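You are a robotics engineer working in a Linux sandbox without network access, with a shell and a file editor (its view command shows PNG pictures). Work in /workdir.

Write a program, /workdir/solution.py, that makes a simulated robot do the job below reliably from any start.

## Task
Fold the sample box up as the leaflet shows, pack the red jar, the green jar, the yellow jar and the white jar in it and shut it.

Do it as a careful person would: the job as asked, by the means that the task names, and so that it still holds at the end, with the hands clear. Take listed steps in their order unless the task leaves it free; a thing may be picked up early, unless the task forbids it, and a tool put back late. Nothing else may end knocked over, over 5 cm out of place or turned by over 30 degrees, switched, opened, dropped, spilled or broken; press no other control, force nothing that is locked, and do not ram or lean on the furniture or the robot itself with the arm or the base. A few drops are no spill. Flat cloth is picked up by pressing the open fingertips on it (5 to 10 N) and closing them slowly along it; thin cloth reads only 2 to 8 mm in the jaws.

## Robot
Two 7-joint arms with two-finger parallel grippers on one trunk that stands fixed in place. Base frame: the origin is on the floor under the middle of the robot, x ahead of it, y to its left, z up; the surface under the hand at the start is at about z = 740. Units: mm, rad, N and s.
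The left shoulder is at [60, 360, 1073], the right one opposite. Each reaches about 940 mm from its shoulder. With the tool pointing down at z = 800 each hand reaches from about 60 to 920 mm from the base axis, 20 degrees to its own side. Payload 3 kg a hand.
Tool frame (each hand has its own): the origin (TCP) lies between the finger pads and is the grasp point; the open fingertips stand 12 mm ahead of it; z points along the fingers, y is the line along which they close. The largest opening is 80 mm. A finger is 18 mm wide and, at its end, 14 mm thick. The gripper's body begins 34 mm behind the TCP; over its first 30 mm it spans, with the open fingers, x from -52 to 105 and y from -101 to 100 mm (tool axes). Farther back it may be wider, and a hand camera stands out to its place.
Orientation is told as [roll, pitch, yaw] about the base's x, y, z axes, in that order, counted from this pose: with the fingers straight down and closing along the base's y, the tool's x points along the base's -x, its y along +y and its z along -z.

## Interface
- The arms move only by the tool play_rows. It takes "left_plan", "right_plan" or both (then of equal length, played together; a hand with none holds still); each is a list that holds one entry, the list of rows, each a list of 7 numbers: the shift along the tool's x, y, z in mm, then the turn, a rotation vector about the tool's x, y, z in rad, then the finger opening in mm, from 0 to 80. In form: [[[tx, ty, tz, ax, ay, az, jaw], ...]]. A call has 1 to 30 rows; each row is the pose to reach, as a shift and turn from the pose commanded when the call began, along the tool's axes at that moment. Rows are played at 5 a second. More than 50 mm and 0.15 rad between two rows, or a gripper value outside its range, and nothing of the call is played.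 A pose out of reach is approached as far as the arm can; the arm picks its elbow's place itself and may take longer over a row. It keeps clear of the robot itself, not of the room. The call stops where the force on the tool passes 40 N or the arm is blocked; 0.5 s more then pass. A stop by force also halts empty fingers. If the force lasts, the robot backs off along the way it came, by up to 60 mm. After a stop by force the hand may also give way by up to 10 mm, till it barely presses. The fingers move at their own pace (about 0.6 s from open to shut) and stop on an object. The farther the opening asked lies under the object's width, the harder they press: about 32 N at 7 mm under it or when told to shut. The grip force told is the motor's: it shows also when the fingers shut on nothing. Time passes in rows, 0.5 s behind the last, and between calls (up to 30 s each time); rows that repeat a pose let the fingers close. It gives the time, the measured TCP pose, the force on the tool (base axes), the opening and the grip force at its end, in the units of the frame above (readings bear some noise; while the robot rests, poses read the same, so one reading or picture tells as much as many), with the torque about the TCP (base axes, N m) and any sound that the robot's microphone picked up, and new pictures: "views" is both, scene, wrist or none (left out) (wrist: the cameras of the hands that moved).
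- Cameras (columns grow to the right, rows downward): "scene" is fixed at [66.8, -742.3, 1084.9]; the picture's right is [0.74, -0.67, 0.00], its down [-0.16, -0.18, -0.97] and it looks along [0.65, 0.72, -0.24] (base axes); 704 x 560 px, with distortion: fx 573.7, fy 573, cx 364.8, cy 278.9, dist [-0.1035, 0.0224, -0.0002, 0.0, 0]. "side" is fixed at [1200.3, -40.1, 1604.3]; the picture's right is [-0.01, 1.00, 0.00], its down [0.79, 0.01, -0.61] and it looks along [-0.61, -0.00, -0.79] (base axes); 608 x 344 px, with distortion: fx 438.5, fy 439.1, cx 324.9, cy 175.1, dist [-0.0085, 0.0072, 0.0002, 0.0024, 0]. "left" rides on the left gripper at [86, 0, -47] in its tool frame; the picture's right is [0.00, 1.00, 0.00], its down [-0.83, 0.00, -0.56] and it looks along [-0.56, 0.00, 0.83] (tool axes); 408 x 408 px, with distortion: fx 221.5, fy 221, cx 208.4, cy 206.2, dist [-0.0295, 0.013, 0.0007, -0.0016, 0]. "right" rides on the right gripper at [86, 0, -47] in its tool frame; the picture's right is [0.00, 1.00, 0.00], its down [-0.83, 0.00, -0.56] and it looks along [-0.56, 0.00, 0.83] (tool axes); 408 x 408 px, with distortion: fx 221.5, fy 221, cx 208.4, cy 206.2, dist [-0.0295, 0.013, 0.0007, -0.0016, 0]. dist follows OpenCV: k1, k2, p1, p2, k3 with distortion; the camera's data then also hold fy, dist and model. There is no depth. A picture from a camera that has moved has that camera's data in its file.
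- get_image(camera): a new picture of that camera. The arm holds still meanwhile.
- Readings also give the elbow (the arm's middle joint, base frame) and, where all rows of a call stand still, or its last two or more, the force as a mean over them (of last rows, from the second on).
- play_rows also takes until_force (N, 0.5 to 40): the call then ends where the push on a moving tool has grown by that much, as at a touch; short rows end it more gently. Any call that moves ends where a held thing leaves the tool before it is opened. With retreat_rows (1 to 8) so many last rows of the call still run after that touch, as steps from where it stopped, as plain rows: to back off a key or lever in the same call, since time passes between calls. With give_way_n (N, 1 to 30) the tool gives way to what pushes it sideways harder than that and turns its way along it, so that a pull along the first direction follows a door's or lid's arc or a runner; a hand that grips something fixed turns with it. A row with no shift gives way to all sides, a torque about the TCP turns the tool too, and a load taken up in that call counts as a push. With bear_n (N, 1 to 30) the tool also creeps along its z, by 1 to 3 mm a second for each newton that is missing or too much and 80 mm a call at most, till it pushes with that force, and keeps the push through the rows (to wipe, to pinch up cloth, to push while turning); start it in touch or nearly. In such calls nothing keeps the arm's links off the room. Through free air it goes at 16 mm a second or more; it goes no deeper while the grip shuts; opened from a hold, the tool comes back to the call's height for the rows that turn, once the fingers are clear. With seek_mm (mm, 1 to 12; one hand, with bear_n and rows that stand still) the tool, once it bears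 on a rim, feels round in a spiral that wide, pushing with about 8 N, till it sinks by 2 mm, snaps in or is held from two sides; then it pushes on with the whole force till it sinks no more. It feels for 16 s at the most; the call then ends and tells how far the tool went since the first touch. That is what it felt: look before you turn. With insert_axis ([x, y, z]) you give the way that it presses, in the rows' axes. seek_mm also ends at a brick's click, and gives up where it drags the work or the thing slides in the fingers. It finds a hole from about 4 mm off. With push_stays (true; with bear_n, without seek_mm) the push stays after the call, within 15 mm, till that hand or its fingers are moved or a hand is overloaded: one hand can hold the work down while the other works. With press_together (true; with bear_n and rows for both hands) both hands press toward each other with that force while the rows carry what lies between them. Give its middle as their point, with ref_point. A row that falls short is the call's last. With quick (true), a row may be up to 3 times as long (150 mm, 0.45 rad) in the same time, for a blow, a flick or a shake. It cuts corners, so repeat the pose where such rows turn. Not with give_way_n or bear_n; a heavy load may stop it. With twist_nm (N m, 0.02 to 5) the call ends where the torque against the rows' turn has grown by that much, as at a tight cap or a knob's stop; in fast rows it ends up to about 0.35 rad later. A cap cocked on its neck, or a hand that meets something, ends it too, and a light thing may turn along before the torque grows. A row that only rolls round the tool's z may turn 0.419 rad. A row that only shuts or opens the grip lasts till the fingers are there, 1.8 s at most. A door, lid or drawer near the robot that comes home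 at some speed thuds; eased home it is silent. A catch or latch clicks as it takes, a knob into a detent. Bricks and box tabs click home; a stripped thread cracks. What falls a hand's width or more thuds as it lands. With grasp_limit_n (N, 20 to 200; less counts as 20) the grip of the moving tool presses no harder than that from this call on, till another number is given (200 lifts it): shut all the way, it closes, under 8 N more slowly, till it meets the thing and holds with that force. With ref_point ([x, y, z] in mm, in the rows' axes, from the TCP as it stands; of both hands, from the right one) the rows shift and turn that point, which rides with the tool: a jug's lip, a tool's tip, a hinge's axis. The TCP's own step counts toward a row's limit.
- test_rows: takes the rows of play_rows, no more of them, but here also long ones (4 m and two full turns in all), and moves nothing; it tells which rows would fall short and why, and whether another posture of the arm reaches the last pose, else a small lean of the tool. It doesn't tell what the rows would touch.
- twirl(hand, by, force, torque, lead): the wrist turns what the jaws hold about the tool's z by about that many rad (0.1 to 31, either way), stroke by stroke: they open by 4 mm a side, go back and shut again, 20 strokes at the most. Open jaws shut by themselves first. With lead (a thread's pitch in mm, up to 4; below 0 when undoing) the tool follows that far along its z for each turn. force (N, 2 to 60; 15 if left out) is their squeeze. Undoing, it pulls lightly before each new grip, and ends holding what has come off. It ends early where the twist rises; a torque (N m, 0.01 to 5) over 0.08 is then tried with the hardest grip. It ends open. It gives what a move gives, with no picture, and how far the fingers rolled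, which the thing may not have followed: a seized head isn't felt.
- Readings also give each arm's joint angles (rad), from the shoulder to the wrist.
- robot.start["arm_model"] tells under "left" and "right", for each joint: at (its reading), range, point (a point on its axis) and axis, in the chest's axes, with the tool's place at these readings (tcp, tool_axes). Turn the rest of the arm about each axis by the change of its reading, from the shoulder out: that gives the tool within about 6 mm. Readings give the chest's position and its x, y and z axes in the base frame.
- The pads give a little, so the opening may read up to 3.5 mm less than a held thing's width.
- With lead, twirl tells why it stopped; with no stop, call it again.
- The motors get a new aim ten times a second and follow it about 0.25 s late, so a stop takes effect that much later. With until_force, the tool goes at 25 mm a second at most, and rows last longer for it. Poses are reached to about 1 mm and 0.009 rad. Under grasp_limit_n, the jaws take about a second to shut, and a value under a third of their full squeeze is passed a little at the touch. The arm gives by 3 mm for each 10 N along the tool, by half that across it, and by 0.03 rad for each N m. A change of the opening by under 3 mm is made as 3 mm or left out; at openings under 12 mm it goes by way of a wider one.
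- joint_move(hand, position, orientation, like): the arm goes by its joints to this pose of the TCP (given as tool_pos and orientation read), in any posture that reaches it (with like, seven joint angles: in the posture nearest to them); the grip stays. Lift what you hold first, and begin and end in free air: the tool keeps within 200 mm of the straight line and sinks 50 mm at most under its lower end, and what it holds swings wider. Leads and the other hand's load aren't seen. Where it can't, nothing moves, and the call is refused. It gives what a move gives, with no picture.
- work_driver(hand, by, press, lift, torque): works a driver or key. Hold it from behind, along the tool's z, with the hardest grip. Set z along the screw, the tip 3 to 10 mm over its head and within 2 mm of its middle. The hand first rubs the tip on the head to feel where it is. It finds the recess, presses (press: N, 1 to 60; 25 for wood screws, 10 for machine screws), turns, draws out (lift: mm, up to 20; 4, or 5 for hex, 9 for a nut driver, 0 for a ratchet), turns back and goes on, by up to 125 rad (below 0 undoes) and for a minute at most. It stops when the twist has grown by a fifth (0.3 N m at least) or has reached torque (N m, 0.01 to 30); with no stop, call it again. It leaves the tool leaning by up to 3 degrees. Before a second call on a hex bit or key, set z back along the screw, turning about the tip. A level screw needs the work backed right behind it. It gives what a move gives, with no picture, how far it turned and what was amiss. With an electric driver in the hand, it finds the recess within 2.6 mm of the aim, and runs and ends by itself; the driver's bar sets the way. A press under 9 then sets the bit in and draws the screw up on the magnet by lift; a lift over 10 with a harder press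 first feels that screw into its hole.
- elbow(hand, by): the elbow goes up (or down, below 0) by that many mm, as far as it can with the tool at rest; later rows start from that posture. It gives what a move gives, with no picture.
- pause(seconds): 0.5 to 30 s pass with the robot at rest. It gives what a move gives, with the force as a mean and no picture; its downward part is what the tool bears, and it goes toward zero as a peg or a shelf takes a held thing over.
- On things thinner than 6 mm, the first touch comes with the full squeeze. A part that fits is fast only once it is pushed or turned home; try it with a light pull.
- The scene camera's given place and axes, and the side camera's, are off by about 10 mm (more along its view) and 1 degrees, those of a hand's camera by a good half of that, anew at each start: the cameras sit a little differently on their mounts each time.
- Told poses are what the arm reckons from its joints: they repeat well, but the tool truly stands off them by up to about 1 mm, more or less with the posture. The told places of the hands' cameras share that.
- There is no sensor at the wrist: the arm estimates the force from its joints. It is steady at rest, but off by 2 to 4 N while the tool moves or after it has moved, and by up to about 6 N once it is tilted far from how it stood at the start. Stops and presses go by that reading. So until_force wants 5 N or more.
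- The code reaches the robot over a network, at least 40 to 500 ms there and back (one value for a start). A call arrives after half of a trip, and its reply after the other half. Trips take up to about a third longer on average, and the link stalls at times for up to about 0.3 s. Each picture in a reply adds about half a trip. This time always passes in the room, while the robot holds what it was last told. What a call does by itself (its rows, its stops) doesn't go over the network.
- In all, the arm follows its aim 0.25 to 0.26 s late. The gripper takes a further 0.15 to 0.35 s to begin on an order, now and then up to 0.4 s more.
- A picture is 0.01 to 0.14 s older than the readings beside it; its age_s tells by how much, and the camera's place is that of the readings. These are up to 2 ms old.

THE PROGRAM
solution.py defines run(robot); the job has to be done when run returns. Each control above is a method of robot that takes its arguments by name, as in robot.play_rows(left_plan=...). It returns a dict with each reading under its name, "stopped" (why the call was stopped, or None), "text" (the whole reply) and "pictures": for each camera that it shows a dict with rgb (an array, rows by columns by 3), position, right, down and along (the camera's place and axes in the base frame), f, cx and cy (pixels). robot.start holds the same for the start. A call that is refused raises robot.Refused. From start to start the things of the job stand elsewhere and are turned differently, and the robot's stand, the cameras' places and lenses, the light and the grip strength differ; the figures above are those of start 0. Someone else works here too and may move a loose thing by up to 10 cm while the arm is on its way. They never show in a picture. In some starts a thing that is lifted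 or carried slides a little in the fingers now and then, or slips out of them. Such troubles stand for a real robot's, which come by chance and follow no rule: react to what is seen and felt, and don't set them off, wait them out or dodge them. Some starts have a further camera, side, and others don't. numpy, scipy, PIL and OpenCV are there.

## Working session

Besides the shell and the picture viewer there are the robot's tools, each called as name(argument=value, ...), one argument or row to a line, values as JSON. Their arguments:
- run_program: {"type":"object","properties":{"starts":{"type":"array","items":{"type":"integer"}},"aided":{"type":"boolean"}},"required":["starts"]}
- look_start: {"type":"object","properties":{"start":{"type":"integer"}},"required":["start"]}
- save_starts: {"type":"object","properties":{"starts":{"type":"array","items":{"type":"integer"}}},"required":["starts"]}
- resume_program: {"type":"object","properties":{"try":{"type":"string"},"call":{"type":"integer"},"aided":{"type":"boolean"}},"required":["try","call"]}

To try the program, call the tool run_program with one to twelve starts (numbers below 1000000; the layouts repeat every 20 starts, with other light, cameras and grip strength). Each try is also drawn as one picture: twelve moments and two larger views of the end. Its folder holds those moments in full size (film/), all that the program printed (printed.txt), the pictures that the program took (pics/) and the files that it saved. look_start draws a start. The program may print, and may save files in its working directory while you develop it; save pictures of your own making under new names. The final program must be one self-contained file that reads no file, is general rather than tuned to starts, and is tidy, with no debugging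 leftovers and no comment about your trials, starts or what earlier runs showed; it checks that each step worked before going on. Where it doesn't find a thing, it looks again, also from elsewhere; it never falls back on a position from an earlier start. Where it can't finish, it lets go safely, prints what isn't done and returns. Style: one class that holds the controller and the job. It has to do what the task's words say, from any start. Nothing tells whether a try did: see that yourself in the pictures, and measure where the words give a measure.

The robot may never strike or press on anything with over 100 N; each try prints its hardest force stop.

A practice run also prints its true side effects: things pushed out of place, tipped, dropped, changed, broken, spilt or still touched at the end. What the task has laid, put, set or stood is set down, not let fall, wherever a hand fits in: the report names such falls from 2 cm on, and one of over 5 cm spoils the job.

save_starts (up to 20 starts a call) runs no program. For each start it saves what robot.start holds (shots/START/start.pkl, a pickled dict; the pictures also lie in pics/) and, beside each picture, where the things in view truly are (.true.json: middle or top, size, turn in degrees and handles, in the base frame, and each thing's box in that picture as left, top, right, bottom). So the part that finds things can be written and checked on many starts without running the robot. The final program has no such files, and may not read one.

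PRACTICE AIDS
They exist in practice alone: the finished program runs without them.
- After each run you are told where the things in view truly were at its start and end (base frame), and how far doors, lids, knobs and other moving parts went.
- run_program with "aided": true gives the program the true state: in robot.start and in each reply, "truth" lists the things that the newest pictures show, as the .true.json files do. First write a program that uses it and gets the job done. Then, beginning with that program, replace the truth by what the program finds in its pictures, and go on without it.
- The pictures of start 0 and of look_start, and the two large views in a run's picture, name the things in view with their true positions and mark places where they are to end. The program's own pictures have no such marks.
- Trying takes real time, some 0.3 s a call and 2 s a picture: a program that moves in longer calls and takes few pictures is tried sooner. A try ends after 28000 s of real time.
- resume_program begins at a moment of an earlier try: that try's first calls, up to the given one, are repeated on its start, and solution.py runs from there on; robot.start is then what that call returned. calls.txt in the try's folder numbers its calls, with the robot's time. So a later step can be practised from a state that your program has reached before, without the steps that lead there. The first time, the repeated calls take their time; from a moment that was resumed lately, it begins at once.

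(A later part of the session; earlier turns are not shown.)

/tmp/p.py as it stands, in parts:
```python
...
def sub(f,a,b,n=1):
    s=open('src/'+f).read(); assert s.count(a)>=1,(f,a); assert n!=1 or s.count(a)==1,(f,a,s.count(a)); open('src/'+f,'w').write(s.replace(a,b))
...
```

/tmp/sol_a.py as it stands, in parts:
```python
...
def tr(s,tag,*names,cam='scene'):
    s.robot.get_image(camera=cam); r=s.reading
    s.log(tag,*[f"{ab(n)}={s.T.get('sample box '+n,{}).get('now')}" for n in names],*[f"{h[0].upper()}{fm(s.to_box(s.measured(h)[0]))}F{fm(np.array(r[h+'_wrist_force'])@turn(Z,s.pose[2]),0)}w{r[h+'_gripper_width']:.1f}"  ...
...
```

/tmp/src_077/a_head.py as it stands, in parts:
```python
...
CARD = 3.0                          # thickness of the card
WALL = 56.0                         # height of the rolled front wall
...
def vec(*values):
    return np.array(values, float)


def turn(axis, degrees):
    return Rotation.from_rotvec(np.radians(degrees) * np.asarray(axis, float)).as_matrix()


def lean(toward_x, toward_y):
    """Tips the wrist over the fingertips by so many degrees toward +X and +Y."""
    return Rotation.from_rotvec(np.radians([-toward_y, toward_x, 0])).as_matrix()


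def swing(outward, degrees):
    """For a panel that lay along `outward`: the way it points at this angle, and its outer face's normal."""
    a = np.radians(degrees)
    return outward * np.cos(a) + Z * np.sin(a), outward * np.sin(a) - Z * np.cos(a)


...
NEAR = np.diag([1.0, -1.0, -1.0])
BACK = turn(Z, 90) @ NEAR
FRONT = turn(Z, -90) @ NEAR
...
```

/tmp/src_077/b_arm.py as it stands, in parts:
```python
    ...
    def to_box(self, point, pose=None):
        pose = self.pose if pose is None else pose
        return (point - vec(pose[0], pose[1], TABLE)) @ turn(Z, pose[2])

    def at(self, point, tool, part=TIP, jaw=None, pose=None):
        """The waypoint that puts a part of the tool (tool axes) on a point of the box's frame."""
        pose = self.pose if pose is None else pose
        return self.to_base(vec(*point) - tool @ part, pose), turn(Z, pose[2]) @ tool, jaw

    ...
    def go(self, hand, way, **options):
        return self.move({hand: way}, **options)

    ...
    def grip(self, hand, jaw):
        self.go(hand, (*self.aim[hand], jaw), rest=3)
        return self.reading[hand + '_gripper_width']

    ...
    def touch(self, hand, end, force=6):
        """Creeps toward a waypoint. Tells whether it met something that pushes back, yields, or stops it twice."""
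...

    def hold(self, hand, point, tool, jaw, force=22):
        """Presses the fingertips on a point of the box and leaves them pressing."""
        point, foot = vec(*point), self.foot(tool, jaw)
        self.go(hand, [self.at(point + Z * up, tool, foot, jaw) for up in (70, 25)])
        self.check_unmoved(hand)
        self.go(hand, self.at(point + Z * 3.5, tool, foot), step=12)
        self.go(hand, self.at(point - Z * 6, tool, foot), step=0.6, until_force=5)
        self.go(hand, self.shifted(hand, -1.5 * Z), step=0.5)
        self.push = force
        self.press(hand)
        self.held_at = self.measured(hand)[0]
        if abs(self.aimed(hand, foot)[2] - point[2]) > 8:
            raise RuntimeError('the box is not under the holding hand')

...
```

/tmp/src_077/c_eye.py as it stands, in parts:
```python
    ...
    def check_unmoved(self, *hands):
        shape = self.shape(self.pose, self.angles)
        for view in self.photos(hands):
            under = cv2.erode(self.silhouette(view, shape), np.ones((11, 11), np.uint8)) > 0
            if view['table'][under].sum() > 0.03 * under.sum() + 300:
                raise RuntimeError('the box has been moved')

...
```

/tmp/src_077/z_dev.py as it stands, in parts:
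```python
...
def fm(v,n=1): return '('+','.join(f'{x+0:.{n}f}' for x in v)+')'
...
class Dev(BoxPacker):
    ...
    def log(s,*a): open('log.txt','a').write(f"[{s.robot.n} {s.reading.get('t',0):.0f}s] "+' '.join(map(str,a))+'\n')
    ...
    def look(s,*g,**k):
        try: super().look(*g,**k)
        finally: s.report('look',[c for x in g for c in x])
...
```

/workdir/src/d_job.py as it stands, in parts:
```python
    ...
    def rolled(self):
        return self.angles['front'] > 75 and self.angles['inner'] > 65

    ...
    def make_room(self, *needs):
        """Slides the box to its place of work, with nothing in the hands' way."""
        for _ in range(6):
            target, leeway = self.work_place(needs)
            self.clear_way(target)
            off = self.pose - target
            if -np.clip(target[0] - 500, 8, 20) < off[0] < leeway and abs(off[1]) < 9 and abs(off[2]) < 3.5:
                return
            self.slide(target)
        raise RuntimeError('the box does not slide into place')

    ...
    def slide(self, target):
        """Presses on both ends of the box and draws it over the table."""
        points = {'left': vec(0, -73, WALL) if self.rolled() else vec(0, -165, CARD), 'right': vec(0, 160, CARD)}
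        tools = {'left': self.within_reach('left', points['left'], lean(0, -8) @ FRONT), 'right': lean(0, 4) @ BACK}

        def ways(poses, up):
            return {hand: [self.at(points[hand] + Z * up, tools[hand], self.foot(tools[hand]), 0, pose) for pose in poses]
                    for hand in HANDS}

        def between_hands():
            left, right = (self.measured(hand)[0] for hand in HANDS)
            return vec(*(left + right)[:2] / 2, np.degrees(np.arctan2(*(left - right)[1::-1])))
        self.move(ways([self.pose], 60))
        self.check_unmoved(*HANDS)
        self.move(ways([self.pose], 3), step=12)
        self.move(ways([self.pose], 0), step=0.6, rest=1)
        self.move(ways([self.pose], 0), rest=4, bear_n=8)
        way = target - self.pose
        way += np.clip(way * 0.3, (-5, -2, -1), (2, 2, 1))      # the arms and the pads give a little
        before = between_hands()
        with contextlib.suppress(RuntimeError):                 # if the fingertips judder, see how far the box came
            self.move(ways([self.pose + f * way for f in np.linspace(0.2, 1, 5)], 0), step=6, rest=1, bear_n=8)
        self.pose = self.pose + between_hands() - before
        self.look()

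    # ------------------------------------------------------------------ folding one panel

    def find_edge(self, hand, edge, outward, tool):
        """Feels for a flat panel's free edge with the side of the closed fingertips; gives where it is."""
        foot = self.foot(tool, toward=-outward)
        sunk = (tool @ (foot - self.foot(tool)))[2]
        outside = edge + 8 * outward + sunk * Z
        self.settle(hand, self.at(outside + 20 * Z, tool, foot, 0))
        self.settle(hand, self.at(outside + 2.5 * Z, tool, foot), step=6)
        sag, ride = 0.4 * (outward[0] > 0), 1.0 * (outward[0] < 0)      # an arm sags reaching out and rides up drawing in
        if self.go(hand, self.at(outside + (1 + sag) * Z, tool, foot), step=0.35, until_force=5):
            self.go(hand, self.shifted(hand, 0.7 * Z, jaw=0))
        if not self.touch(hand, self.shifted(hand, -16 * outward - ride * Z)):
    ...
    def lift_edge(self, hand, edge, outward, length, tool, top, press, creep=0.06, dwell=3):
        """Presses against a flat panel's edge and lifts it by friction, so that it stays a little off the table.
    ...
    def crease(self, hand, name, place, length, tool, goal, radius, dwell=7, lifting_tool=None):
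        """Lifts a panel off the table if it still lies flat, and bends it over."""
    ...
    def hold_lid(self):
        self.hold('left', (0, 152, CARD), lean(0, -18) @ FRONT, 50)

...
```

View /tmp/leaf_check.png

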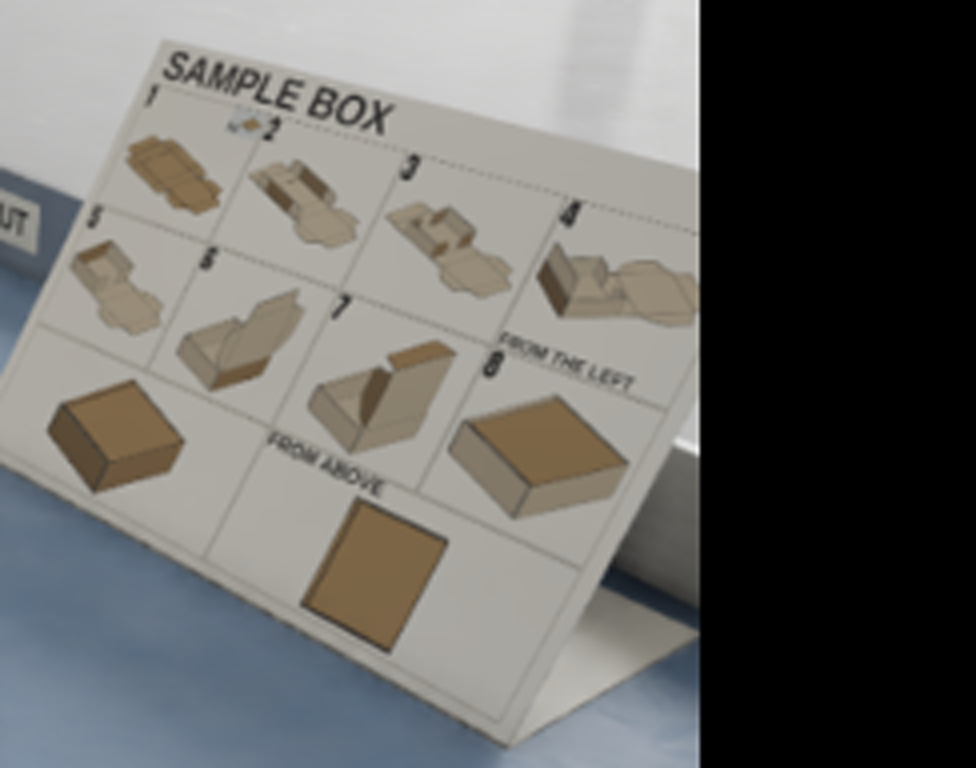

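```bash
cd /workdir && cp solution.py /tmp/final_078.py && cp solution.py dev/final_078.py.txt && cp -r src dev/src_078 && cat src/z_dev.py dev/mk dev/x /tmp/p.py; ls dev; grep "==" runs/076_start64/log.txt | cut -c1-200; ls runs/076_start64/*.pkl | tr '\n' ' '
```

```text
# ---- development only
import pickle, traceback
SHORT = {'left side':'far side','right side':'near side','left front ear':'far front ear','right front ear':'near front ear','left back ear':'far back ear','right back ear':'near back ear','front wall':'front','inner wall':'inner','back wall':'back','lid':'lid','left lid wing':'far wing','right lid wing':'near wing','lid flap':'flap'}
def ab(n): return ''.join(w[0] for w in n.split()) if ' ' in n else n[:3]
def fm(v,n=1): return '('+','.join(f'{x+0:.{n}f}' for x in v)+')'
class Spy:
    def __init__(s, robot, dev): s.r=robot; s.dev=dev; s.start=robot.start; s.Refused=robot.Refused; s.n=0
    def __getattr__(s, k):
        def f(**kw):
            s.n+=1; r=getattr(s.r,k)(**kw); d=s.dev
            for t in r.get('truth') or []: d.T[t['name']]=t; d.Tn[t['name']]=s.n
            st=r.get('stopped')
            who='<'.join(f.name for f in traceback.extract_stack()[-2:-7:-1] if f.name not in('move','go','<lambda>','run'))
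            open('trace.txt','a').write(f"{s.n} {r.get('t')} {k} {who} "+' '.join(f"{h[0].upper()}{fm(d.to_box(np.array(r[h+'_tool_pos'])))}F{fm(np.array(r[h+'_wrist_force'])@turn(Z,d.pose[2]),0)}w{r[h+'_gripper_width']:.0f}q{r[h+'_joint angles'][2]:.1f}" for h in HANDS if h+'_tool_pos' in r)+f" {(st or '')[:90]} {r.get('heard') or ''}\n")
            if 'left_joint angles' in r: open('joints.txt','a').write(f"{s.n} "+' '.join(str(x) for h in HANDS for x in r[h+'_joint angles'])+'\n')
            for l in str(r.get('text')).splitlines():
                if l and not re.match(r'(t:|left_|right_|chest|stops so|stopped|heard|(left|right) joints allow|(left|right) hand out of reach|truth|picture)',l) and k!='get_image': d.log('  NOTE',who,l[:150])
            if st and 'changed' not in st: d.log('  stop',who,st[:100])
            tx=str(r.get('text'))
            if 'out of reach' in tx and k!='elbow': d.log('  TEXT',who,[l.replace('out of reach, approached as far as the arm can','')[:120] for l in tx.splitlines() if 'out of reach' in l])
            if r.get('heard'): d.log('  heard',r['heard'])
            return r
        return f
class Dev(BoxPacker):
    def __init__(s, robot):
        s.T={}; s.Tn={}; s.q=None; s.jm={}; super().__init__(Spy(robot,s))
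    def log(s,*a): open('log.txt','a').write(f"[{s.robot.n} {s.reading.get('t',0):.0f}s] "+' '.join(map(str,a))+'\n')
    def fit(s,*a,**k): s.q=super().fit(*a,**k); return s.q
    def find_jar(s,n,v):
        r=super().find_jar(n,v); s.jm[n]=r[0]; return r
    def sight(s,n,v):
        r=super().sight(n,v); t=s.T.get(n+' jar')
        s.log('  there',n,round(v['origin'][2]-787),r,'%.2f'%s.jm[n],fm(s.jars[n]-t['centre'][:2]) if t and n in s.jars else '',fm(s.axis[n]) if s.axis[n][2]<1 else ''); return r
    def stand_up(s,n): s.log('  STAND',n,fm(s.jars[n],0),fm(s.axis[n])); super().stand_up(n)
    def report(s,tag,creases=()):
        o=f'{tag} q{s.q:.2f} {fm(s.pose,0)}'; b=s.T.get('sample box')
        if b: o+=f" err{fm((s.pose[:2]-b['centre'][:2])@turn(Z,s.pose[2])[:2,:2])}y{(s.pose[2]-b['yaw']+180)%360-180:.1f}"+(f" tilt{b['tilt']}" if b['tilt'] else '')
        for k,v in SHORT.items():
            t=s.T.get('sample box '+k,{}).get('now')
            if v in creases or (t is not None and s.Tn['sample box '+k]>=s.robot.n-1 and abs(t-s.angles[v])>7): o+=f" {ab(v)}={s.angles[v]:.0f}"+(f"/{t:.0f}" if t is not None else '')
        s.log(o)
        pickle.dump({k:getattr(s,k) for k in KEEP},open(f'state_{s.robot.n:03d}.pkl','wb'))
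    def jarlog(s):
        s.log('  jars',*[f"{n[0]}{fm(p-s.T[n+' jar']['centre'][:2],0) if n+' jar' in s.T else fm(p,0)}" for n,p in s.jars.items()])
    def survey(s):
        try: super().survey()
        finally:
            s.report('survey'); e,d=s.free_table(); s.log('  mount',*[fm(m) for m in s.mount.values()],'edge',e,'depth',fm(d[40:230:20],0)); s.jarlog()
    def look(s,*g,**k):
        try: super().look(*g,**k)
        finally: s.report('look',[c for x in g for c in x])
    def read_ear(s,n,v):
        super().read_ear(n,v); s.report('look',[n])
    def push_front(s,*a,**k):
        s.log('  edge',fm(s.front_edge()[1:]+(-76.5,1.5),0),fm([s.angles['front'],s.angles['inner']],0),'q%.2f'%(s.q or 0)); super().push_front(*a,**k)
    def slide(s,t): s.log('  slide',fm(t,0)); super().slide(t)
    def set_down(s,p,*a,**k): s.log('  set',s.carried,fm(p,0)); super().set_down(p,*a,**k)
    def let_go(s):
        import sys; s.log('  TROUBLE',sys.exc_info()[1]); super().let_go()
    def steps(s):
        for what,act,m,done in list(super().steps())[FIRST:LAST]:
            def a(what=what,act=act,n=itertools.count()): s.log('==',what,next(n) or ''); act()
            yield what,a,m,done
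KEEP=('clicks','mount','table_warmth','bare','covered','pose','angles','jars','axis')
FIRST,LAST,STATE=0,99,None
def run(robot):
    d=Dev(robot)
    if STATE:
        import base64,zlib
        for k,v in pickle.loads(zlib.decompress(base64.b64decode(STATE))).items(): setattr(d,k,v)
    d.run(); d.log('end')
#!/bin/bash
# mk [final] | mk FIRST LAST [state.pkl]
cd /workdir; cat src/a_head.py src/b_arm.py src/c_eye.py src/d_job.py > solution.py
[ "$1" = final ] && exit
cat src/z_dev.py >> solution.py
[ -n "$1" ] && echo "FIRST,LAST=$1,$2" >> solution.py
[ -n "$3" ] && python3 -c "
import base64,zlib,sys; print('STATE=%r'%base64.b64encode(zlib.compress(open('$3','rb').read())))" >> solution.py
python3 -c "import ast;ast.parse(open('solution.py').read())"
#!/bin/bash
# x state.pkl < experiment body (function body using s)
cd /workdir; dev/mk 0 0 $1
{ cat <<'F'
def tr(s,tag,*names,cam='scene'):
    s.robot.get_image(camera=cam); r=s.reading
    s.log(tag,*[f"{ab(n)}={s.T.get('sample box '+n,{}).get('now')}" for n in names],*[f"{h[0].upper()}{fm(s.to_box(s.measured(h)[0]))}F{fm(np.array(r[h+'_wrist_force'])@turn(Z,s.pose[2]),0)}w{r[h+'_gripper_width']:.1f}" for h in HANDS])
def experiment(s):
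F
sed 's/^/    /'; echo "Dev.run=experiment"; } >> solution.py
python3 -c "import ast;ast.parse(open('solution.py').read())"
import re
def sub(f,a,b,n=1):
    s=open('src/'+f).read(); assert s.count(a)>=1,(f,a); assert n!=1 or s.count(a)==1,(f,a,s.count(a)); open('src/'+f,'w').write(s.replace(a,b))
def between(f,a,b,new):
    s=open('src/'+f).read(); i=s.index(a); j=s.index(b,i); open('src/'+f,'w').write(s[:i]+new+s[j:])
G
L
LL
P
S
arm.py
clr.py
e1.py
e10.py
e11.py
e12.py
e13.py
e14.py
e15.py
e16.py
e17.py
e18.py
e19.py
e2.py
e20.py
e21.py
e22.py
e23.py
e24.py
e3.py
e4.py
e5.py
e6.py
e7.py
e8.py
e9.py
feas.py
final_078.py.txt
lay.py
lib.py
lifts.py
mk
mont.py
off.py
selfc.py
src_078
t_cal.py
t_out.py
vis.py
x
[0 0s] == find the blank 
[13 18s] == lift the near side 
[64 112s] == lift the far side 
[106 193s] == stand the far side up 
[135 249s] == stand the near side up 
[152 285s] == fold the near back ear in 
[168 323s] == fold the near front ear in 
[185 363s] == fold the far back ear in 
[202 402s] == fold the far front ear in 
[218 440s] == roll the front wall over the ears 
[264 546s] == fold the far wing 
[305 631s] == fold the near wing 
[345 713s] == fold the flap 
[376 785s] == pack the red jar 
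[398 833s] == pack the green jar 
[420 883s] == pack the yellow jar 
[442 932s] == pack the white jar 
[464 983s] == shut the lid 
runs/076_start64/state_013.pkl runs/076_start64/state_025.pkl runs/076_start64/state_036.pkl runs/076_start64/state_064.pkl runs/076_start64/state_076.pkl runs/076_start64/state_106.pkl runs/076_start64/state_118.pkl runs/076_start64/state_135.pkl runs/076_start64/state_152.pkl runs/076_start64/state_168.pkl runs/076_start64/state_185.pkl runs/076_start64/state_202.pkl runs/076_start64/state_218.pkl runs/076_start64/state_264.pkl runs/076_start64/state_276.pkl runs/076_start64/state_305.pkl runs/076_start64/state_317.pkl runs/076_start64/state_345.pkl runs/076_start64/state_376.pkl runs/076_start64/state_396.pkl runs/076_start64/state_418.pkl runs/076_start64/state_440.pkl runs/076_start64/state_462.pkl runs/076_start64/state_501.pkl 
```

```bash
cd /workdir && python3 - <<'E'
import sys; sys.path.insert(0,'/tmp')
from p import *
# box dragged by its wall once that is rolled
sub('d_job.py',"""            self.slide(target)
        raise""","""            (self.drag if self.rolled() else self.slide)(target)
            self.look()
        raise""")
sub('d_job.py',"""        \"\"\"Presses on both ends of the box and draws it over the table.\"\"\"
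        points = {'left': vec(0, -73, WALL) if self.rolled() else vec(0, -165, CARD), 'right': vec(0, 160, CARD)}""",
"""        \"\"\"Presses on both ends of the blank and draws it over the table.\"\"\"
        points = {'left': vec(0, -165, CARD), 'right': vec(0, 160, CARD)}""")
sub('d_job.py',"""        self.pose = self.pose + between_hands() - before
        self.look()
""","""        self.pose = self.pose + between_hands() - before

    def drag(self, target):
        \"\"\"Takes the box by its rolled wall and draws it over the table.\"\"\"
        wall = vec(0, -73.5, 36)
        self.go('left', self.at(wall + 75 * Z, NEAR, jaw=50))
        self.check_unmoved('left')
        self.go('left', self.at(wall, NEAR), step=12)
        if not 4 < self.grip('left', 0) < 15:
            raise RuntimeError('the rolled wall is not between the fingers')
        way = target - self.pose
        self.go('left', [self.at(wall, NEAR, pose=self.pose + f * way) for f in np.linspace(0.2, 1, 5)], step=8, rest=1)
        self.pose = target
        self.grip('left', 50)
""")
sub('z_dev.py',"""    def slide(s,t):""","""    def drag(s,t): s.log('  drag',fm(t,0)); super().drag(t)
    def slide(s,t):""")
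E
cat > /tmp/e1.txt <<'E'
s.make_room((236, 205, 305))
s.hold_lid()
s.go('right', s.at((0, 335, 120), lean(0, 10) @ BACK, jaw=0))
s.go('right', s.at((0, 327, 85), NEAR, jaw=0))
s.lift_edge('right', vec(0, 317, 0), Y, 44.5, NEAR, top=40, press=4.3)
s.angles['flap']=17
s.look(['flap'])
E
dev/x runs/076_start64/state_264.pkl < /tmp/e1.txt; sed -n 262,266p runs/076_start64/calls.txt
```

```text
262 545.9 s elbow
263 546.3 s get_image
264 546.9 s get_image
265 549.1 s play_rows
266 549.5 s get_image
```

resume_program(
  try="076_start64",
  call=264,
  aided=true,
)

```text
start 64: the program ran to its end; ended at 608 s after 30 calls; force stops 0; side effects: none; picture: runs/079_start64/film.png
truly, at the start (base frame, mm): sample box middle [493.0, -123.0, 741.0], turned -171.0 degrees; red jar middle [601.0, 144.0, 755.0], turned 68.0 degrees; sample box inside top [493.0, -124.0, 743.0], turned -171.0 degrees; green jar middle [733.0, 152.0, 755.0], turned -144.0 degrees; yellow jar middle [458.0, 145.0, 755.0], turned -33.0 degrees; white jar middle [527.0, 349.0, 755.0], turned -173.0 degrees; sample box left back ear middle [620.0, -207.0, 741.0], turned to 0.0 degrees (shut 90.0, open 0.0); sample box left side middle [605.0, -105.0, 741.0], turned to -0.0 degrees (shut 90.0, open 0.0); box leaflet middle [854.0, -175.0, 873.0], turned -107.0 degrees; sample box left lid wing middle [625.0, -309.0, 741.0], turned to 0.0 degrees (shut 90.0, open 0.0); sample box back wall middle [509.0, -225.0, 741.0], turned to -0.0 degrees (shut 90.0, open 0.0); sample box left front ear middle [589.0, -4.0, 741.0], turned to -0.0 degrees (shut 90.0, open 0.0); sample box lid middle [524.0, -322.0, 741.0], turned to 0.0 degrees (shut 90.0, open 0.0); sample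 box front wall middle [477.0, -21.0, 741.0], turned to -0.0 degrees (shut 90.0, open 0.0); sample box wall top middle [473.0, 9.0, 741.0], turned to -0.0 degrees (shut 90.0, open 0.0); sample box right back ear middle [397.0, -241.0, 741.0], turned to 0.0 degrees (shut 90.0, open 0.0)
truly, at the end (base frame, mm): sample box middle [475.0, -128.0, 742.0], turned -180.0 degrees; red jar middle [601.0, 144.0, 755.0], turned 68.0 degrees; sample box inside top [475.0, -130.0, 743.0], turned -180.0 degrees; green jar middle [733.0, 152.0, 755.0], turned -144.0 degrees; yellow jar middle [458.0, 145.0, 755.0], turned -33.0 degrees; white jar middle [527.0, 349.0, 755.0], turned -173.0 degrees; sample box wall top middle [475.0, -54.0, 795.0], turned to 87.5 degrees (shut 90.0, open 0.0); sample box front wall middle [475.0, -51.0, 768.0], turned to 89.5 degrees (shut 90.0, open 0.0); sample box inner wall middle [475.0, -58.0, 769.0], turned to 91.7 degrees (shut 90.0, open 0.0); sample box left front ear middle [532.0, -54.0, 768.0], turned to 89.6 degrees (shut 90.0, open 0.0); sample box right front ear middle [417.0, -55.0, 768.0], turned to 89.6 degrees (shut 90.0, open 0.0); sample box lid flap middle [476.0, -422.0, 747.0], turned to 15.0 degrees (shut 90.0, open 0.0); sample box lid middle [476.0, -329.0, 741.0], turned to 0.0 degrees (shut 90.0, open 0.0); sample box left lid wing middle [578.0, -332.0, 742.0], turned to 0.2 degrees (shut 90.0, open 0.0); sample box right lid wing middle [374.0, -333.0, 742.0], turned to 0.2 degrees (shut 90.0, open 0.0); sample box left side middle [562.0, -128.0, 768.0], turned to 89.1 degrees (shut 90.0, open 0.0)
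truly, parts that move: sample box left back ear turns from 90 (shut) to 0 (open) degrees: 0 at the start, 0 to 150.2 on the way, 87.4 at the end; sample box left side turns from 90 (shut) to 0 (open) degrees: -0 at the start, -0 to 133.1 on the way, 89.1 at the end; sample box left lid wing turns from 90 (shut) to 0 (open) degrees: 0 at the start, 0 to 0.2 on the way, 0.2 at the end; sample box back wall turns from 90 (shut) to 0 (open) degrees: -0 at the start, -0.4 to 0.3 on the way, -0 at the end; sample box left front ear turns from 90 (shut) to 0 (open) degrees: -0 at the start, -0 to 143.5 on the way, 89.6 at the end; sample box lid turns from 90 (shut) to 0 (open) degrees: 0 at the start, -0.2 to 0.1 on the way, 0 at the end; sample box front wall turns from 90 (shut) to 0 (open) degrees: -0 at the start, -1 to 91.1 on the way, 89.5 at the end; sample box wall top turns from 90 (shut) to 0 (open) degrees: -0 at the start, -0.4 to 96.9 on the way, 87.5 at the end
```

```bash
cd /workdir && cat runs/079_start64/log.txt; cut -c1-200 runs/079_start64/trace.txt; tail -2 runs/079_start64/calls.txt; ls runs/079_start64/*.pkl
```

```text
[0 547s]   drag (474,-127,180)
[10 565s] look q0.95 (475,-127,180) err(-0.8,-1.1)y0.4
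[30 607s] look q0.97 (475,-127,180) err(-0.3,-0.8)y0.4 fla=15/15
[30 607s] end
1 550.3 play_rows play<drag<drag L(0.2,-73.8,122.2)F(0,-1,0)w50q0.2 R(0.9,246.9,153.2)F(-1,-1,-2)w80q0.0  
2 None get_image photos<check_unmoved<drag<drag<make_room   
3 553.2 play_rows play<drag<drag L(0.2,-73.7,48.0)F(-1,0,-0)w50q0.1 R(1.0,246.9,153.2)F(-1,-1,-2)w80q0.0  
4 555.4 play_rows play<grip<drag L(0.1,-73.7,47.6)F(-1,1,1)w9q0.1 R(0.9,247.0,153.2)F(-2,-1,-2)w80q0.0  
5 557.5 play_rows play<drag<drag L(34.3,-72.9,47.6)F(-1,-1,1)w9q0.1 R(0.9,247.0,153.1)F(-2,-1,-2)w80q0.0  
6 559.6 play_rows play<grip<drag L(0.1,-73.2,47.6)F(-1,-1,1)w50q0.1 R(-30.9,246.9,153.1)F(-2,-1,-2)w80q0.0  
7 561.3 play_rows play<rise<perch<look L(0.6,-73.6,151.0)F(-0,1,-0)w50q0.2 R(-31.1,246.9,153.0)F(-1,0,-3)w80q0.0  
8 564.8 play_rows play<perch<look<look L(0.1,-130.3,151.0)F(-0,1,2)w80q0.4 R(0.4,244.6,152.3)F(-3,0,-1)w80q0.0  
9 None get_image photos<perch<look<look<make_room   
10 None get_image photos<perch<look<look<make_room   
11 569.0 play_rows play<hold<hold_lid L(0.2,157.7,43.3)F(-0,2,2)w50q0.4 R(2.8,245.4,152.4)F(-2,1,-1)w80q0.0  
12 None get_image photos<check_unmoved<hold<hold_lid<experiment   
13 570.9 play_rows play<hold<hold_lid L(0.3,156.6,20.4)F(-1,2,2)w50q0.4 R(2.7,245.3,152.4)F(-3,0,-1)w80q0.0  
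14 574.0 play_rows play<hold<hold_lid L(0.2,156.8,17.3)F(-1,2,3)w50q0.4 R(2.6,245.4,152.3)F(-3,1,-1)w80q0.0 stopped in row 11 (left hand): the force on the tool changed by as much as was asked; the  
15 575.6 play_rows play<hold<hold_lid L(0.1,156.9,17.3)F(-0,1,7)w50q0.4 R(2.7,245.4,152.4)F(-2,1,-1)w80q0.0  
16 577.5 play_rows play<press<hold L(-0.7,157.8,16.9)F(3,-3,22)w50q0.4 R(2.9,245.2,152.6)F(-2,1,-1)w80q0.0  
17 579.5 play_rows play<experiment L(-0.7,157.8,16.9)F(3,-4,23)w50q0.4 R(0.3,336.6,132.6)F(-1,-0,-1)w0q-0.1  
18 582.8 play_rows play<experiment L(-0.7,157.8,16.9)F(3,-3,22)w50q0.4 R(0.1,326.4,97.7)F(-1,0,-0)w0q-0.2  
19 584.3 play_rows play<settle<find_edge L(-0.7,157.9,16.9)F(3,-3,22)w50q0.4 R(-0.2,339.0,33.1)F(-2,-1,-0)w0q-0.1  
20 586.1 play_rows play<settle<find_edge L(-0.8,157.9,16.9)F(3,-3,22)w50q0.4 R(0.1,338.9,14.2)F(-2,1,-1)w0q-0.1  
21 587.8 play_rows play<find_edge<lift_edge L(-0.8,157.9,16.9)F(3,-3,22)w50q0.4 R(-0.5,338.8,12.9)F(-1,0,-0)w0q-0.1  
22 590.6 play_rows play<touch<find_edge L(-0.8,157.9,16.9)F(3,-4,22)w50q0.4 R(-0.2,332.2,14.0)F(-3,1,-3)w0q-0.1 stopped in row 10 (right hand): the force on the tool changed by as much as was asked; t
23 592.3 play_rows play<touch<find_edge L(-0.8,157.9,16.9)F(3,-3,22)w50q0.4 R(-0.1,332.2,13.7)F(-2,1,-3)w0q-0.1 stopped in row 4 (right hand): the force on the tool changed by as much as was asked; th
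24 593.7 play_rows play<lift_edge<experiment L(-0.8,157.9,16.9)F(3,-3,22)w50q0.4 R(-0.0,331.6,13.3)F(0,9,-1)w0q-0.1  
25 600.2 play_rows play<lift_edge<experiment L(-1.1,157.5,16.9)F(3,-4,23)w50q0.4 R(-0.3,322.2,38.6)F(-1,15,2)w0q-0.1  
26 601.7 play_rows play<lift_edge<experiment L(-1.1,157.5,16.9)F(2,-4,23)w50q0.4 R(-0.2,339.0,40.6)F(-3,-1,-2)w0q-0.1  
27 603.7 play_rows play<rise<perch<look L(0.5,157.7,140.3)F(-0,1,1)w50q0.4 R(0.6,340.1,151.8)F(-2,-1,-2)w0q-0.3  
28 607.1 play_rows play<perch<look<look L(-0.5,-129.8,152.0)F(-1,1,3)w80q0.4 R(-1.0,245.1,152.0)F(-2,0,-1)w80q-0.2  
29 None get_image photos<perch<look<look<experiment   
30 None get_image photos<perch<look<look<experiment   
293 607.5 s get_image
294 608.1 s get_image
runs/079_start64/state_010.pkl
runs/079_start64/state_030.pkl
```

```bash
cd /workdir && cat > /tmp/e2.txt <<'E'
N=('back wall','lid','lid flap')
f0=s.angles['flap']
def pose(back,lid,flap,depth,jaw,slant=None):
    slope=back+lid+flap
    tool=lean(0,90-slope if slant is None else slant)@NEAR
    point=vec(0,76.5,1.5)+sum(l*swing(Y,a)[0] for l,a in ((53,back),(143,back+lid),(44.7,slope)))+1.5*swing(Y,slope)[1]*(jaw>0)
    return s.at(point,tool,vec(0,-jaw/2,12-depth),jaw)
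s.hold('left',(0,-73,WALL),lean(0,-30)@FRONT,70,18)
edge=44.7*swing(Y,f0)[0]
depth=(edge[2]-14*np.sin(np.radians(20))-1.5)/np.cos(np.radians(20))
s.log('depth',depth)
p,r,j=pose(0,0,f0,depth,80,20); out=turn(Z,s.pose[2])@Y
s.go('right',[(p+8*out+70*Z,r,j),(p+8*out+20*Z,r,j)])
s.go('right',(p+8*out,r,j),step=6)
t=s.touch('right',(p-8*out,r,j))
d=(s.aim['right'][0]-p)@out
tr(s,f'touch {t} {d:.1f}',*N)
s.pose[:2]+=out[:2]*(d+1)
for a in (2,6,11,16):
    s.go('right',pose(a,0.7*a,f0+np.interp(a,(0,6),(5,12)),depth,80,np.interp(a,(0,16),(20,63-f0-12))),step=10)
    tr(s,f'lift {a}',*N)
f=f0+12
s.go('right',pose(16,11,f,35,80),step=8); tr(s,'in',*N)
s.go('right',[pose(16,11,f,35,j) for j in (60,40,20,3)]+[pose(16,11,f,35,0)],step=8,rest=3); tr(s,'shut',*N)
for a in (30,50,65,78,86):
    s.go('right',pose(a,np.interp(a,(16,86),(11,16)),np.interp(a,(16,86),(f,14)),35,0),step=15); tr(s,f'up {a}',*N)
for a in (70,55,45):
    s.go('right',pose(a,np.interp(a,(45,86),(8,16)),17,35,0),step=15); tr(s,f'down {a}',*N)
s.grip('right',50); tr(s,'open',*N)
p,r=s.aim['right']
s.go('right',(p-50*r[:,2],r,None)); tr(s,'away',*N)
s.angles.update(back=40,lid=5,flap=17)
s.look(['back','lid'],['flap'],height=250)
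E
dev/x runs/079_start64/state_030.pkl < /tmp/e2.txt
```

```text
(no output)
```

resume_program(
  try="079_start64",
  call=294,
  aided=true,
)

```text
start 64: the program ran to its end; ended at 677 s after 49 calls; force stops 0; side effects: none; picture: runs/080_start64/film.png
truly, at the start (base frame, mm): sample box middle [493.0, -123.0, 741.0], turned -171.0 degrees; red jar middle [601.0, 144.0, 755.0], turned 68.0 degrees; sample box inside top [493.0, -124.0, 743.0], turned -171.0 degrees; green jar middle [733.0, 152.0, 755.0], turned -144.0 degrees; yellow jar middle [458.0, 145.0, 755.0], turned -33.0 degrees; white jar middle [527.0, 349.0, 755.0], turned -173.0 degrees; sample box left back ear middle [620.0, -207.0, 741.0], turned to 0.0 degrees (shut 90.0, open 0.0); sample box left side middle [605.0, -105.0, 741.0], turned to -0.0 degrees (shut 90.0, open 0.0); box leaflet middle [854.0, -175.0, 873.0], turned -107.0 degrees; sample box left lid wing middle [625.0, -309.0, 741.0], turned to 0.0 degrees (shut 90.0, open 0.0); sample box back wall middle [509.0, -225.0, 741.0], turned to -0.0 degrees (shut 90.0, open 0.0); sample box left front ear middle [589.0, -4.0, 741.0], turned to -0.0 degrees (shut 90.0, open 0.0); sample box lid middle [524.0, -322.0, 741.0], turned to 0.0 degrees (shut 90.0, open 0.0); sample box front wall middle [477.0, -21.0, 741.0], turned to -0.0 degrees (shut 90.0, open 0.0); sample box wall top middle [473.0, 9.0, 741.0], turned to -0.0 degrees (shut 90.0, open 0.0); sample box right back ear middle [397.0, -241.0, 741.0], turned to 0.0 degrees (shut 90.0, open 0.0)
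truly, at the end (base frame, mm): sample box middle [476.0, -129.0, 741.0], turned -180.0 degrees; red jar middle [601.0, 144.0, 755.0], turned 68.0 degrees; sample box inside top [476.0, -130.0, 743.0], turned -180.0 degrees; green jar middle [733.0, 152.0, 755.0], turned -144.0 degrees; yellow jar middle [458.0, 145.0, 755.0], turned -33.0 degrees; white jar middle [527.0, 349.0, 755.0], turned -173.0 degrees; sample box lid flap middle [476.0, -376.0, 874.0], turned to 14.3 degrees (shut 90.0, open 0.0); sample box lid middle [476.0, -308.0, 811.0], turned to 13.2 degrees (shut 90.0, open 0.0); sample box wall top middle [475.0, -55.0, 795.0], turned to 87.8 degrees (shut 90.0, open 0.0); sample box left lid wing middle [578.0, -310.0, 813.0], turned to 0.2 degrees (shut 90.0, open 0.0); sample box right lid wing middle [374.0, -311.0, 813.0], turned to 0.2 degrees (shut 90.0, open 0.0); sample box front wall middle [475.0, -52.0, 768.0], turned to 89.5 degrees (shut 90.0, open 0.0); sample box inner wall middle [475.0, -59.0, 769.0], turned to 91.4 degrees (shut 90.0, open 0.0); sample box right front ear middle [418.0, -55.0, 768.0], turned to 89.6 degrees (shut 90.0, open 0.0); sample box left front ear middle [533.0, -55.0, 768.0], turned to 89.6 degrees (shut 90.0, open 0.0); sample box right side middle [389.0, -129.0, 768.0], turned to 89.1 degrees (shut 90.0, open 0.0)
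truly, parts that move: sample box left back ear turns from 90 (shut) to 0 (open) degrees: 0 at the start, 0 to 87.9 on the way, 87.9 at the end; sample box left side turns from 90 (shut) to 0 (open) degrees: -0 at the start, -0 to 89.2 on the way, 89.1 at the end; sample box left lid wing turns from 90 (shut) to 0 (open) degrees: 0 at the start, 0 to 0.2 on the way, 0.2 at the end; sample box back wall turns from 90 (shut) to 0 (open) degrees: -0 at the start, -0.1 to -0 on the way, -0 at the end; sample box left front ear turns from 90 (shut) to 0 (open) degrees: -0 at the start, -0 to 90.7 on the way, 89.6 at the end; sample box lid turns from 90 (shut) to 0 (open) degrees: 0 at the start, 0 to 33.4 on the way, 13.2 at the end; sample box front wall turns from 90 (shut) to 0 (open) degrees: -0 at the start, -0 to 90.5 on the way, 89.5 at the end; sample box wall top turns from 90 (shut) to 0 (open) degrees: -0 at the start, -0 to 88.5 on the way, 87.8 at the end
```

```bash
cd /workdir && cat runs/080_start64/log.txt | cut -c1-220
```

```text
[6 619s] depth 5.426852486672402
[12 631s] touch True -1.4 bw=None lid=0.0 lf=18.1 L(-0.5,-71.2,70.9)F(2,1,18)w69.0 R(0.1,279.9,32.4)F(-2,1,-3)w80.0
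[14 632s] lift 2 bw=None lid=2.5 lf=18.1 L(-0.5,-70.8,70.9)F(1,1,18)w69.0 R(0.5,279.5,51.3)F(-1,2,-2)w80.0
[16 635s] lift 6 bw=None lid=6.3 lf=21.8 L(-0.6,-70.9,70.9)F(2,1,19)w69.0 R(0.9,274.0,82.5)F(-3,4,-3)w80.0
[18 637s] lift 11 bw=None lid=9.7 lf=21.2 L(-0.6,-71.0,70.9)F(1,1,18)w69.0 R(0.2,266.4,115.0)F(-4,2,-2)w80.0
[20 639s] lift 16 bw=None lid=13.0 lf=21.2 L(-0.8,-71.4,70.9)F(1,-0,17)w69.0 R(-0.2,254.3,146.1)F(-1,2,-3)w80.0
[22 641s] in bw=None lid=20.0 lf=20.7 L(-0.9,-70.9,70.9)F(1,1,18)w69.0 R(0.4,237.6,121.9)F(-3,3,-2)w80.0
[24 646s] shut bw=None lid=17.1 lf=25.2 L(-1.2,-71.4,70.9)F(1,0,17)w69.0 R(-0.2,268.1,98.6)F(-2,-1,0)w2.7
[26 648s] up 30 bw=None lid=26.1 lf=21.0 L(-1.3,-71.8,70.9)F(-0,0,16)w69.0 R(0.3,238.0,144.2)F(-3,2,-3)w2.7
[28 650s] up 50 bw=None lid=33.4 lf=15.7 L(-1.2,-72.1,70.7)F(-0,-1,17)w69.0 R(0.1,177.7,192.0)F(-2,1,-3)w2.7
[30 653s] up 65 bw=None lid=33.2 lf=12.6 L(-1.4,-71.4,70.9)F(-0,1,16)w69.0 R(-0.1,123.1,211.7)F(-1,1,-2)w2.7
[32 655s] up 78 bw=None lid=32.5 lf=10.3 L(-1.3,-71.6,70.9)F(2,1,18)w69.0 R(-0.0,72.4,217.4)F(-4,1,-2)w2.7
[34 657s] up 86 bw=None lid=30.4 lf=9.1 L(-1.2,-71.5,70.9)F(1,1,17)w69.0 R(-0.4,41.4,214.3)F(-5,1,-1)w2.7
[36 659s] down 70 bw=None lid=23.9 lf=13.5 L(-1.2,-71.5,70.9)F(1,1,18)w69.0 R(0.2,109.4,215.8)F(-4,-1,-2)w2.7
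[38 662s] down 55 bw=None lid=19.0 lf=14.1 L(-1.3,-70.7,70.7)F(1,1,18)w69.0 R(-0.0,171.1,196.3)F(0,-2,-3)w2.7
[40 664s] down 45 bw=None lid=16.2 lf=14.6 L(-1.4,-70.6,70.7)F(1,0,18)w69.0 R(0.1,207.8,174.6)F(-2,-1,-2)w2.7
[42 666s] open bw=None lid=15.2 lf=14.1 L(-1.4,-70.0,70.8)F(-0,3,17)w69.0 R(0.9,208.0,174.1)F(-3,-1,-1)w50.3
[44 668s] away bw=None lid=14.0 lf=14.3 L(-1.4,-69.8,70.8)F(-1,3,17)w69.0 R(0.7,225.3,221.4)F(-1,-0,-3)w50.3
[49 676s] look q0.98 (476,-128,180) err(0.2,-1.2)y0.5 bac=26 lid=13/13 fla=14/14
[49 676s] end
```

```bash
cd /workdir && cat > /tmp/e2.txt <<'E'
N=('back wall','lid','lid flap')
f0=s.angles['flap']
def pose(back,lid,flap,depth,jaw,slant=None):
    slope=back+lid+flap
    tool=lean(0,90-slope if slant is None else slant)@NEAR
    point=vec(0,76.5,1.5)+sum(l*swing(Y,a)[0] for l,a in ((53,back),(143,back+lid),(44.7,slope)))+1.5*swing(Y,slope)[1]*(jaw>0)
    return s.at(point,tool,vec(0,-jaw/2,12-depth),jaw)
s.hold('left',(0,-73,WALL),lean(0,-30)@FRONT,70,25)
edge=44.7*swing(Y,f0)[0]
depth=(edge[2]-14*np.sin(np.radians(20))-1.5)/np.cos(np.radians(20))
p,r,j=pose(0,0,f0,depth,80,20); out=turn(Z,s.pose[2])@Y
s.go('right',[(p+8*out+70*Z,r,j),(p+8*out+20*Z,r,j)])
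s.go('right',(p+8*out,r,j),step=6)
t=s.touch('right',(p-8*out,r,j))
d=(s.aim['right'][0]-p)@out
tr(s,f'touch {t} {d:.1f}',*N)
s.pose[:2]+=out[:2]*(d+1)
s.go('right',[pose(a,0.7*a,f0+np.interp(a,(0,6),(5,9)),depth,80,np.interp(a,(0,18),(20,30))) for a in (2,6,10,14,18)],step=10)
tr(s,f'lift',*N,cam='left')
f=f0+12
s.go('right',pose(18,13,f,33,80),step=8); tr(s,'in',*N,cam='left')
s.go('right',[pose(18,13,f,33,j) for j in (60,40,20,3)]+[pose(18,13,f,33,0)],step=8,rest=3); tr(s,'shut',*N,cam='left')
for a in (35,55,75,95,108):
    s.go('right',pose(a,0,np.interp(a,(27,108),(f+4,-6)),33-np.interp(a,(27,60),(-1,3)),0),step=15); tr(s,f'up {a}',*N,cam='left')
for a in (80,60,42):
    s.go('right',pose(a,0,np.interp(a,(42,108),(50,-6)),34,0),step=15); tr(s,f'down {a}',*N,cam='left')
s.grip('right',50); tr(s,'open',*N,cam='left')
p,r=s.aim['right']
s.go('right',(p-50*r[:,2],r,None)); tr(s,'away',*N)
s.angles.update(back=35,lid=8,flap=20)
s.look(['back','lid'],['flap'],height=250)
E
dev/x runs/079_start64/state_030.pkl < /tmp/e2.txt
```

```text
(no output)
```

resume_program(
  try="079_start64",
  call=294,
  aided=true,
)

```text
start 64: the program ran to its end; ended at 677 s after 42 calls; force stops 0; side effects: none; picture: runs/081_start64/film.png
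truly, at the start (base frame, mm): sample box middle [493.0, -123.0, 741.0], turned -171.0 degrees; red jar middle [601.0, 144.0, 755.0], turned 68.0 degrees; sample box inside top [493.0, -124.0, 743.0], turned -171.0 degrees; green jar middle [733.0, 152.0, 755.0], turned -144.0 degrees; yellow jar middle [458.0, 145.0, 755.0], turned -33.0 degrees; white jar middle [527.0, 349.0, 755.0], turned -173.0 degrees; sample box left back ear middle [620.0, -207.0, 741.0], turned to 0.0 degrees (shut 90.0, open 0.0); sample box left side middle [605.0, -105.0, 741.0], turned to -0.0 degrees (shut 90.0, open 0.0); box leaflet middle [854.0, -175.0, 873.0], turned -107.0 degrees; sample box left lid wing middle [625.0, -309.0, 741.0], turned to 0.0 degrees (shut 90.0, open 0.0); sample box back wall middle [509.0, -225.0, 741.0], turned to -0.0 degrees (shut 90.0, open 0.0); sample box left front ear middle [589.0, -4.0, 741.0], turned to -0.0 degrees (shut 90.0, open 0.0); sample box lid middle [524.0, -322.0, 741.0], turned to 0.0 degrees (shut 90.0, open 0.0); sample box front wall middle [477.0, -21.0, 741.0], turned to -0.0 degrees (shut 90.0, open 0.0); sample box wall top middle [473.0, 9.0, 741.0], turned to -0.0 degrees (shut 90.0, open 0.0); sample box right back ear middle [397.0, -241.0, 741.0], turned to 0.0 degrees (shut 90.0, open 0.0)
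truly, at the end (base frame, mm): sample box middle [475.0, -128.0, 741.0], turned -180.0 degrees; red jar middle [601.0, 144.0, 755.0], turned 68.0 degrees; sample box inside top [475.0, -130.0, 743.0], turned -180.0 degrees; green jar middle [733.0, 152.0, 755.0], turned -144.0 degrees; yellow jar middle [458.0, 145.0, 755.0], turned -33.0 degrees; white jar middle [527.0, 349.0, 755.0], turned -173.0 degrees; sample box lid flap middle [477.0, -366.0, 885.0], turned to 19.8 degrees (shut 90.0, open 0.0); sample box lid middle [476.0, -302.0, 818.0], turned to 9.5 degrees (shut 90.0, open 0.0); sample box wall top middle [475.0, -54.0, 795.0], turned to 88.4 degrees (shut 90.0, open 0.0); sample box left lid wing middle [579.0, -304.0, 820.0], turned to 0.2 degrees (shut 90.0, open 0.0); sample box right lid wing middle [374.0, -305.0, 820.0], turned to 0.2 degrees (shut 90.0, open 0.0); sample box front wall middle [475.0, -51.0, 768.0], turned to 89.5 degrees (shut 90.0, open 0.0); sample box inner wall middle [475.0, -58.0, 769.0], turned to 90.8 degrees (shut 90.0, open 0.0); sample box left front ear middle [533.0, -54.0, 768.0], turned to 89.6 degrees (shut 90.0, open 0.0); sample box right front ear middle [417.0, -55.0, 768.0], turned to 89.6 degrees (shut 90.0, open 0.0); sample box left side middle [562.0, -127.0, 768.0], turned to 89.2 degrees (shut 90.0, open 0.0)
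truly, parts that move: sample box left back ear turns from 90 (shut) to 0 (open) degrees: 0 at the start, 0 to 87.9 on the way, 87.9 at the end; sample box left side turns from 90 (shut) to 0 (open) degrees: -0 at the start, -0 to 89.2 on the way, 89.2 at the end; sample box left lid wing turns from 90 (shut) to 0 (open) degrees: 0 at the start, 0 to 0.2 on the way, 0.2 at the end; sample box back wall turns from 90 (shut) to 0 (open) degrees: -0 at the start, -0 to -0 on the way, -0 at the end; sample box left front ear turns from 90 (shut) to 0 (open) degrees: -0 at the start, -0 to 90.6 on the way, 89.6 at the end; sample box lid turns from 90 (shut) to 0 (open) degrees: 0 at the start, 0 to 28.1 on the way, 9.5 at the end; sample box front wall turns from 90 (shut) to 0 (open) degrees: -0 at the start, -0 to 90.5 on the way, 89.5 at the end; sample box wall top turns from 90 (shut) to 0 (open) degrees: -0 at the start, -0 to 88.4 on the way, 88.4 at the end
```

```bash
cd /workdir && cat runs/081_start64/log.txt | cut -c1-220; dev/G 081 40 | tail
```

```text
[11 629s] touch True -0.5 bw=None lid=0.1 lf=16.8 L(-0.6,-70.6,70.6)F(4,1,27)w69.0 R(0.6,280.5,31.6)F(-1,3,-1)w80.0
[13 633s] lift bw=None lid=14.3 lf=22.3 L(-1.0,-72.1,70.6)F(4,-0,26)w69.0 R(0.2,245.9,152.0)F(-0,1,-3)w80.0
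[15 636s] in bw=None lid=23.9 lf=20.0 L(-1.0,-71.4,70.8)F(2,1,26)w69.0 R(0.5,229.7,132.8)F(-2,2,-1)w80.0
[17 644s] shut bw=None lid=19.7 lf=21.5 L(-1.4,-71.9,70.8)F(1,-0,25)w69.0 R(0.6,261.9,112.0)F(-1,-1,-1)w3.9
[19 647s] up 35 bw=None lid=22.7 lf=21.8 L(-1.5,-72.7,70.7)F(1,-2,25)w69.0 R(0.2,248.1,135.3)F(-1,1,-4)w2.7
[21 649s] up 55 bw=None lid=27.9 lf=11.7 L(-1.6,-73.1,70.6)F(1,-4,26)w69.0 R(0.3,197.0,186.9)F(-3,2,-4)w2.7
[23 652s] up 75 bw=None lid=25.6 lf=2.4 L(-1.7,-72.5,70.7)F(0,-1,25)w69.0 R(0.3,130.7,217.6)F(-4,2,-4)w2.7
[25 654s] up 95 bw=None lid=22.7 lf=-6.8 L(-1.8,-71.9,70.5)F(1,0,26)w69.0 R(0.2,57.7,223.5)F(-2,2,-2)w2.7
[27 656s] up 108 bw=None lid=20.9 lf=-12.5 L(-1.6,-72.0,70.5)F(1,-1,25)w69.0 R(-0.2,10.4,214.4)F(-6,2,-2)w2.7
[29 659s] down 80 bw=None lid=19.5 lf=11.6 L(-1.4,-71.3,70.7)F(1,2,25)w69.0 R(0.5,107.7,217.6)F(-3,-3,-1)w2.7
[31 662s] down 60 bw=None lid=17.7 lf=28.7 L(-1.4,-70.8,70.7)F(0,2,25)w69.0 R(0.8,172.6,194.1)F(-1,-3,-2)w2.7
[33 664s] down 42 bw=None lid=14.2 lf=44.8 L(-1.4,-70.4,70.9)F(-0,3,25)w69.0 R(0.3,221.3,156.3)F(-3,-2,-1)w2.7
[35 667s] open bw=None lid=10.4 lf=19.8 L(-1.4,-70.5,70.9)F(0,3,25)w69.0 R(0.5,221.4,155.8)F(-1,-1,-2)w49.5
[37 669s] away bw=None lid=10.4 lf=19.8 L(-1.4,-70.4,70.9)F(-1,3,24)w69.0 R(0.2,219.8,205.2)F(-1,1,-3)w49.5
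[42 676s] look q0.99 (476,-127,181) err(-0.6,-1.3)y0.6 bac=34 lid=7/10 fla=19/20
[42 676s] endTraceback (most recent call last):
  File "/workdir/dev/G", line 10, in <module>
    g=gap(panda('left',r[1:8]),panda('right',r[8:15])); st=[n for c,n in steps if c<r[0]][-1]
                                                           ~~~~~~~~~~~~~~~~~~~~~~~~~~~~~~^^^^
IndexError: list index out of range
```

```bash
cd /workdir && python3 - <<'E'
import sys; sys.path.insert(0,'/tmp')
from p import *
sub('b_arm.py','''    def hold(self, hand, point, tool, jaw, force=22):
        """Presses the fingertips on a point of the box and leaves them pressing."""
        point, foot = vec(*point), self.foot(tool, jaw)
        self.go(hand, [self.at(point + Z * up, tool, foot, jaw) for up in (70, 25)])
        self.check_unmoved(hand)
        self.go(hand, self.at(point + Z * 3.5, tool, foot), step=12)
''','''    def hold(self, hand, point, tool, jaw, force=22, by_way_of=()):
        """Presses the fingertips on a point of the box and leaves them pressing."""
        point, foot = vec(*point), self.foot(tool, jaw)
        first, *further = by_way_of or [point + Z * 25]
        self.go(hand, [self.at(first + Z * up, tool, foot, jaw) for up in (45, 0)])
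        self.check_unmoved(hand)
        self.go(hand, [self.at(place, tool, foot) for place in (*further, point + Z * 3.5)], step=12)
''')
E
cat > /tmp/e3.txt <<'E'
N=('back wall','lid','lid flap','left lid wing','right lid wing')
def box():
    b=s.T.get('sample box'); return f"box{fm(s.to_box(np.array(b['centre'])))} tilt{b.get('tilt')}"
arc=[vec(0,76.5,CARD)+75.5*swing(Y,a)[0] for a in np.arange(s.angles['back']+18,5,-4)]
tool=lean(0,-18)@FRONT
s.hold('left',(0,152,CARD),tool,50,by_way_of=arc)
tr(s,'held',*N); tr(s,'held',*N,cam='left'); s.log(box())
s.crease('right', 'far wing', (-82, 243), 45.5, lean(0, 20) @ BACK, 158, 32)
tr(s,'far',*N)
s.crease('right', 'near wing', (82, 243), 45.5, lean(0, 20) @ BACK, 158, 32)
tr(s,'near',*N)
s.crease('right', 'flap', (0, 272.5), 44.5, lean(0, 20) @ BACK, 122, 33, lifting_tool=NEAR)
tr(s,'flap',*N)
s.go('right', s.at((0, 330, 200), BACK))
s.go('left',[s.at(p,tool,s.foot(tool,50)) for p in arc[::-1]],step=6)
tr(s,'released',*N,cam='left'); s.log(box())
s.look(['back','lid'],['far wing'],['near wing'],['flap'],height=220)
E
dev/x runs/081_start64/state_042.pkl < /tmp/e3.txt; tail -1 runs/081_start64/calls.txt
```

```text
336 677.0 s get_image
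```

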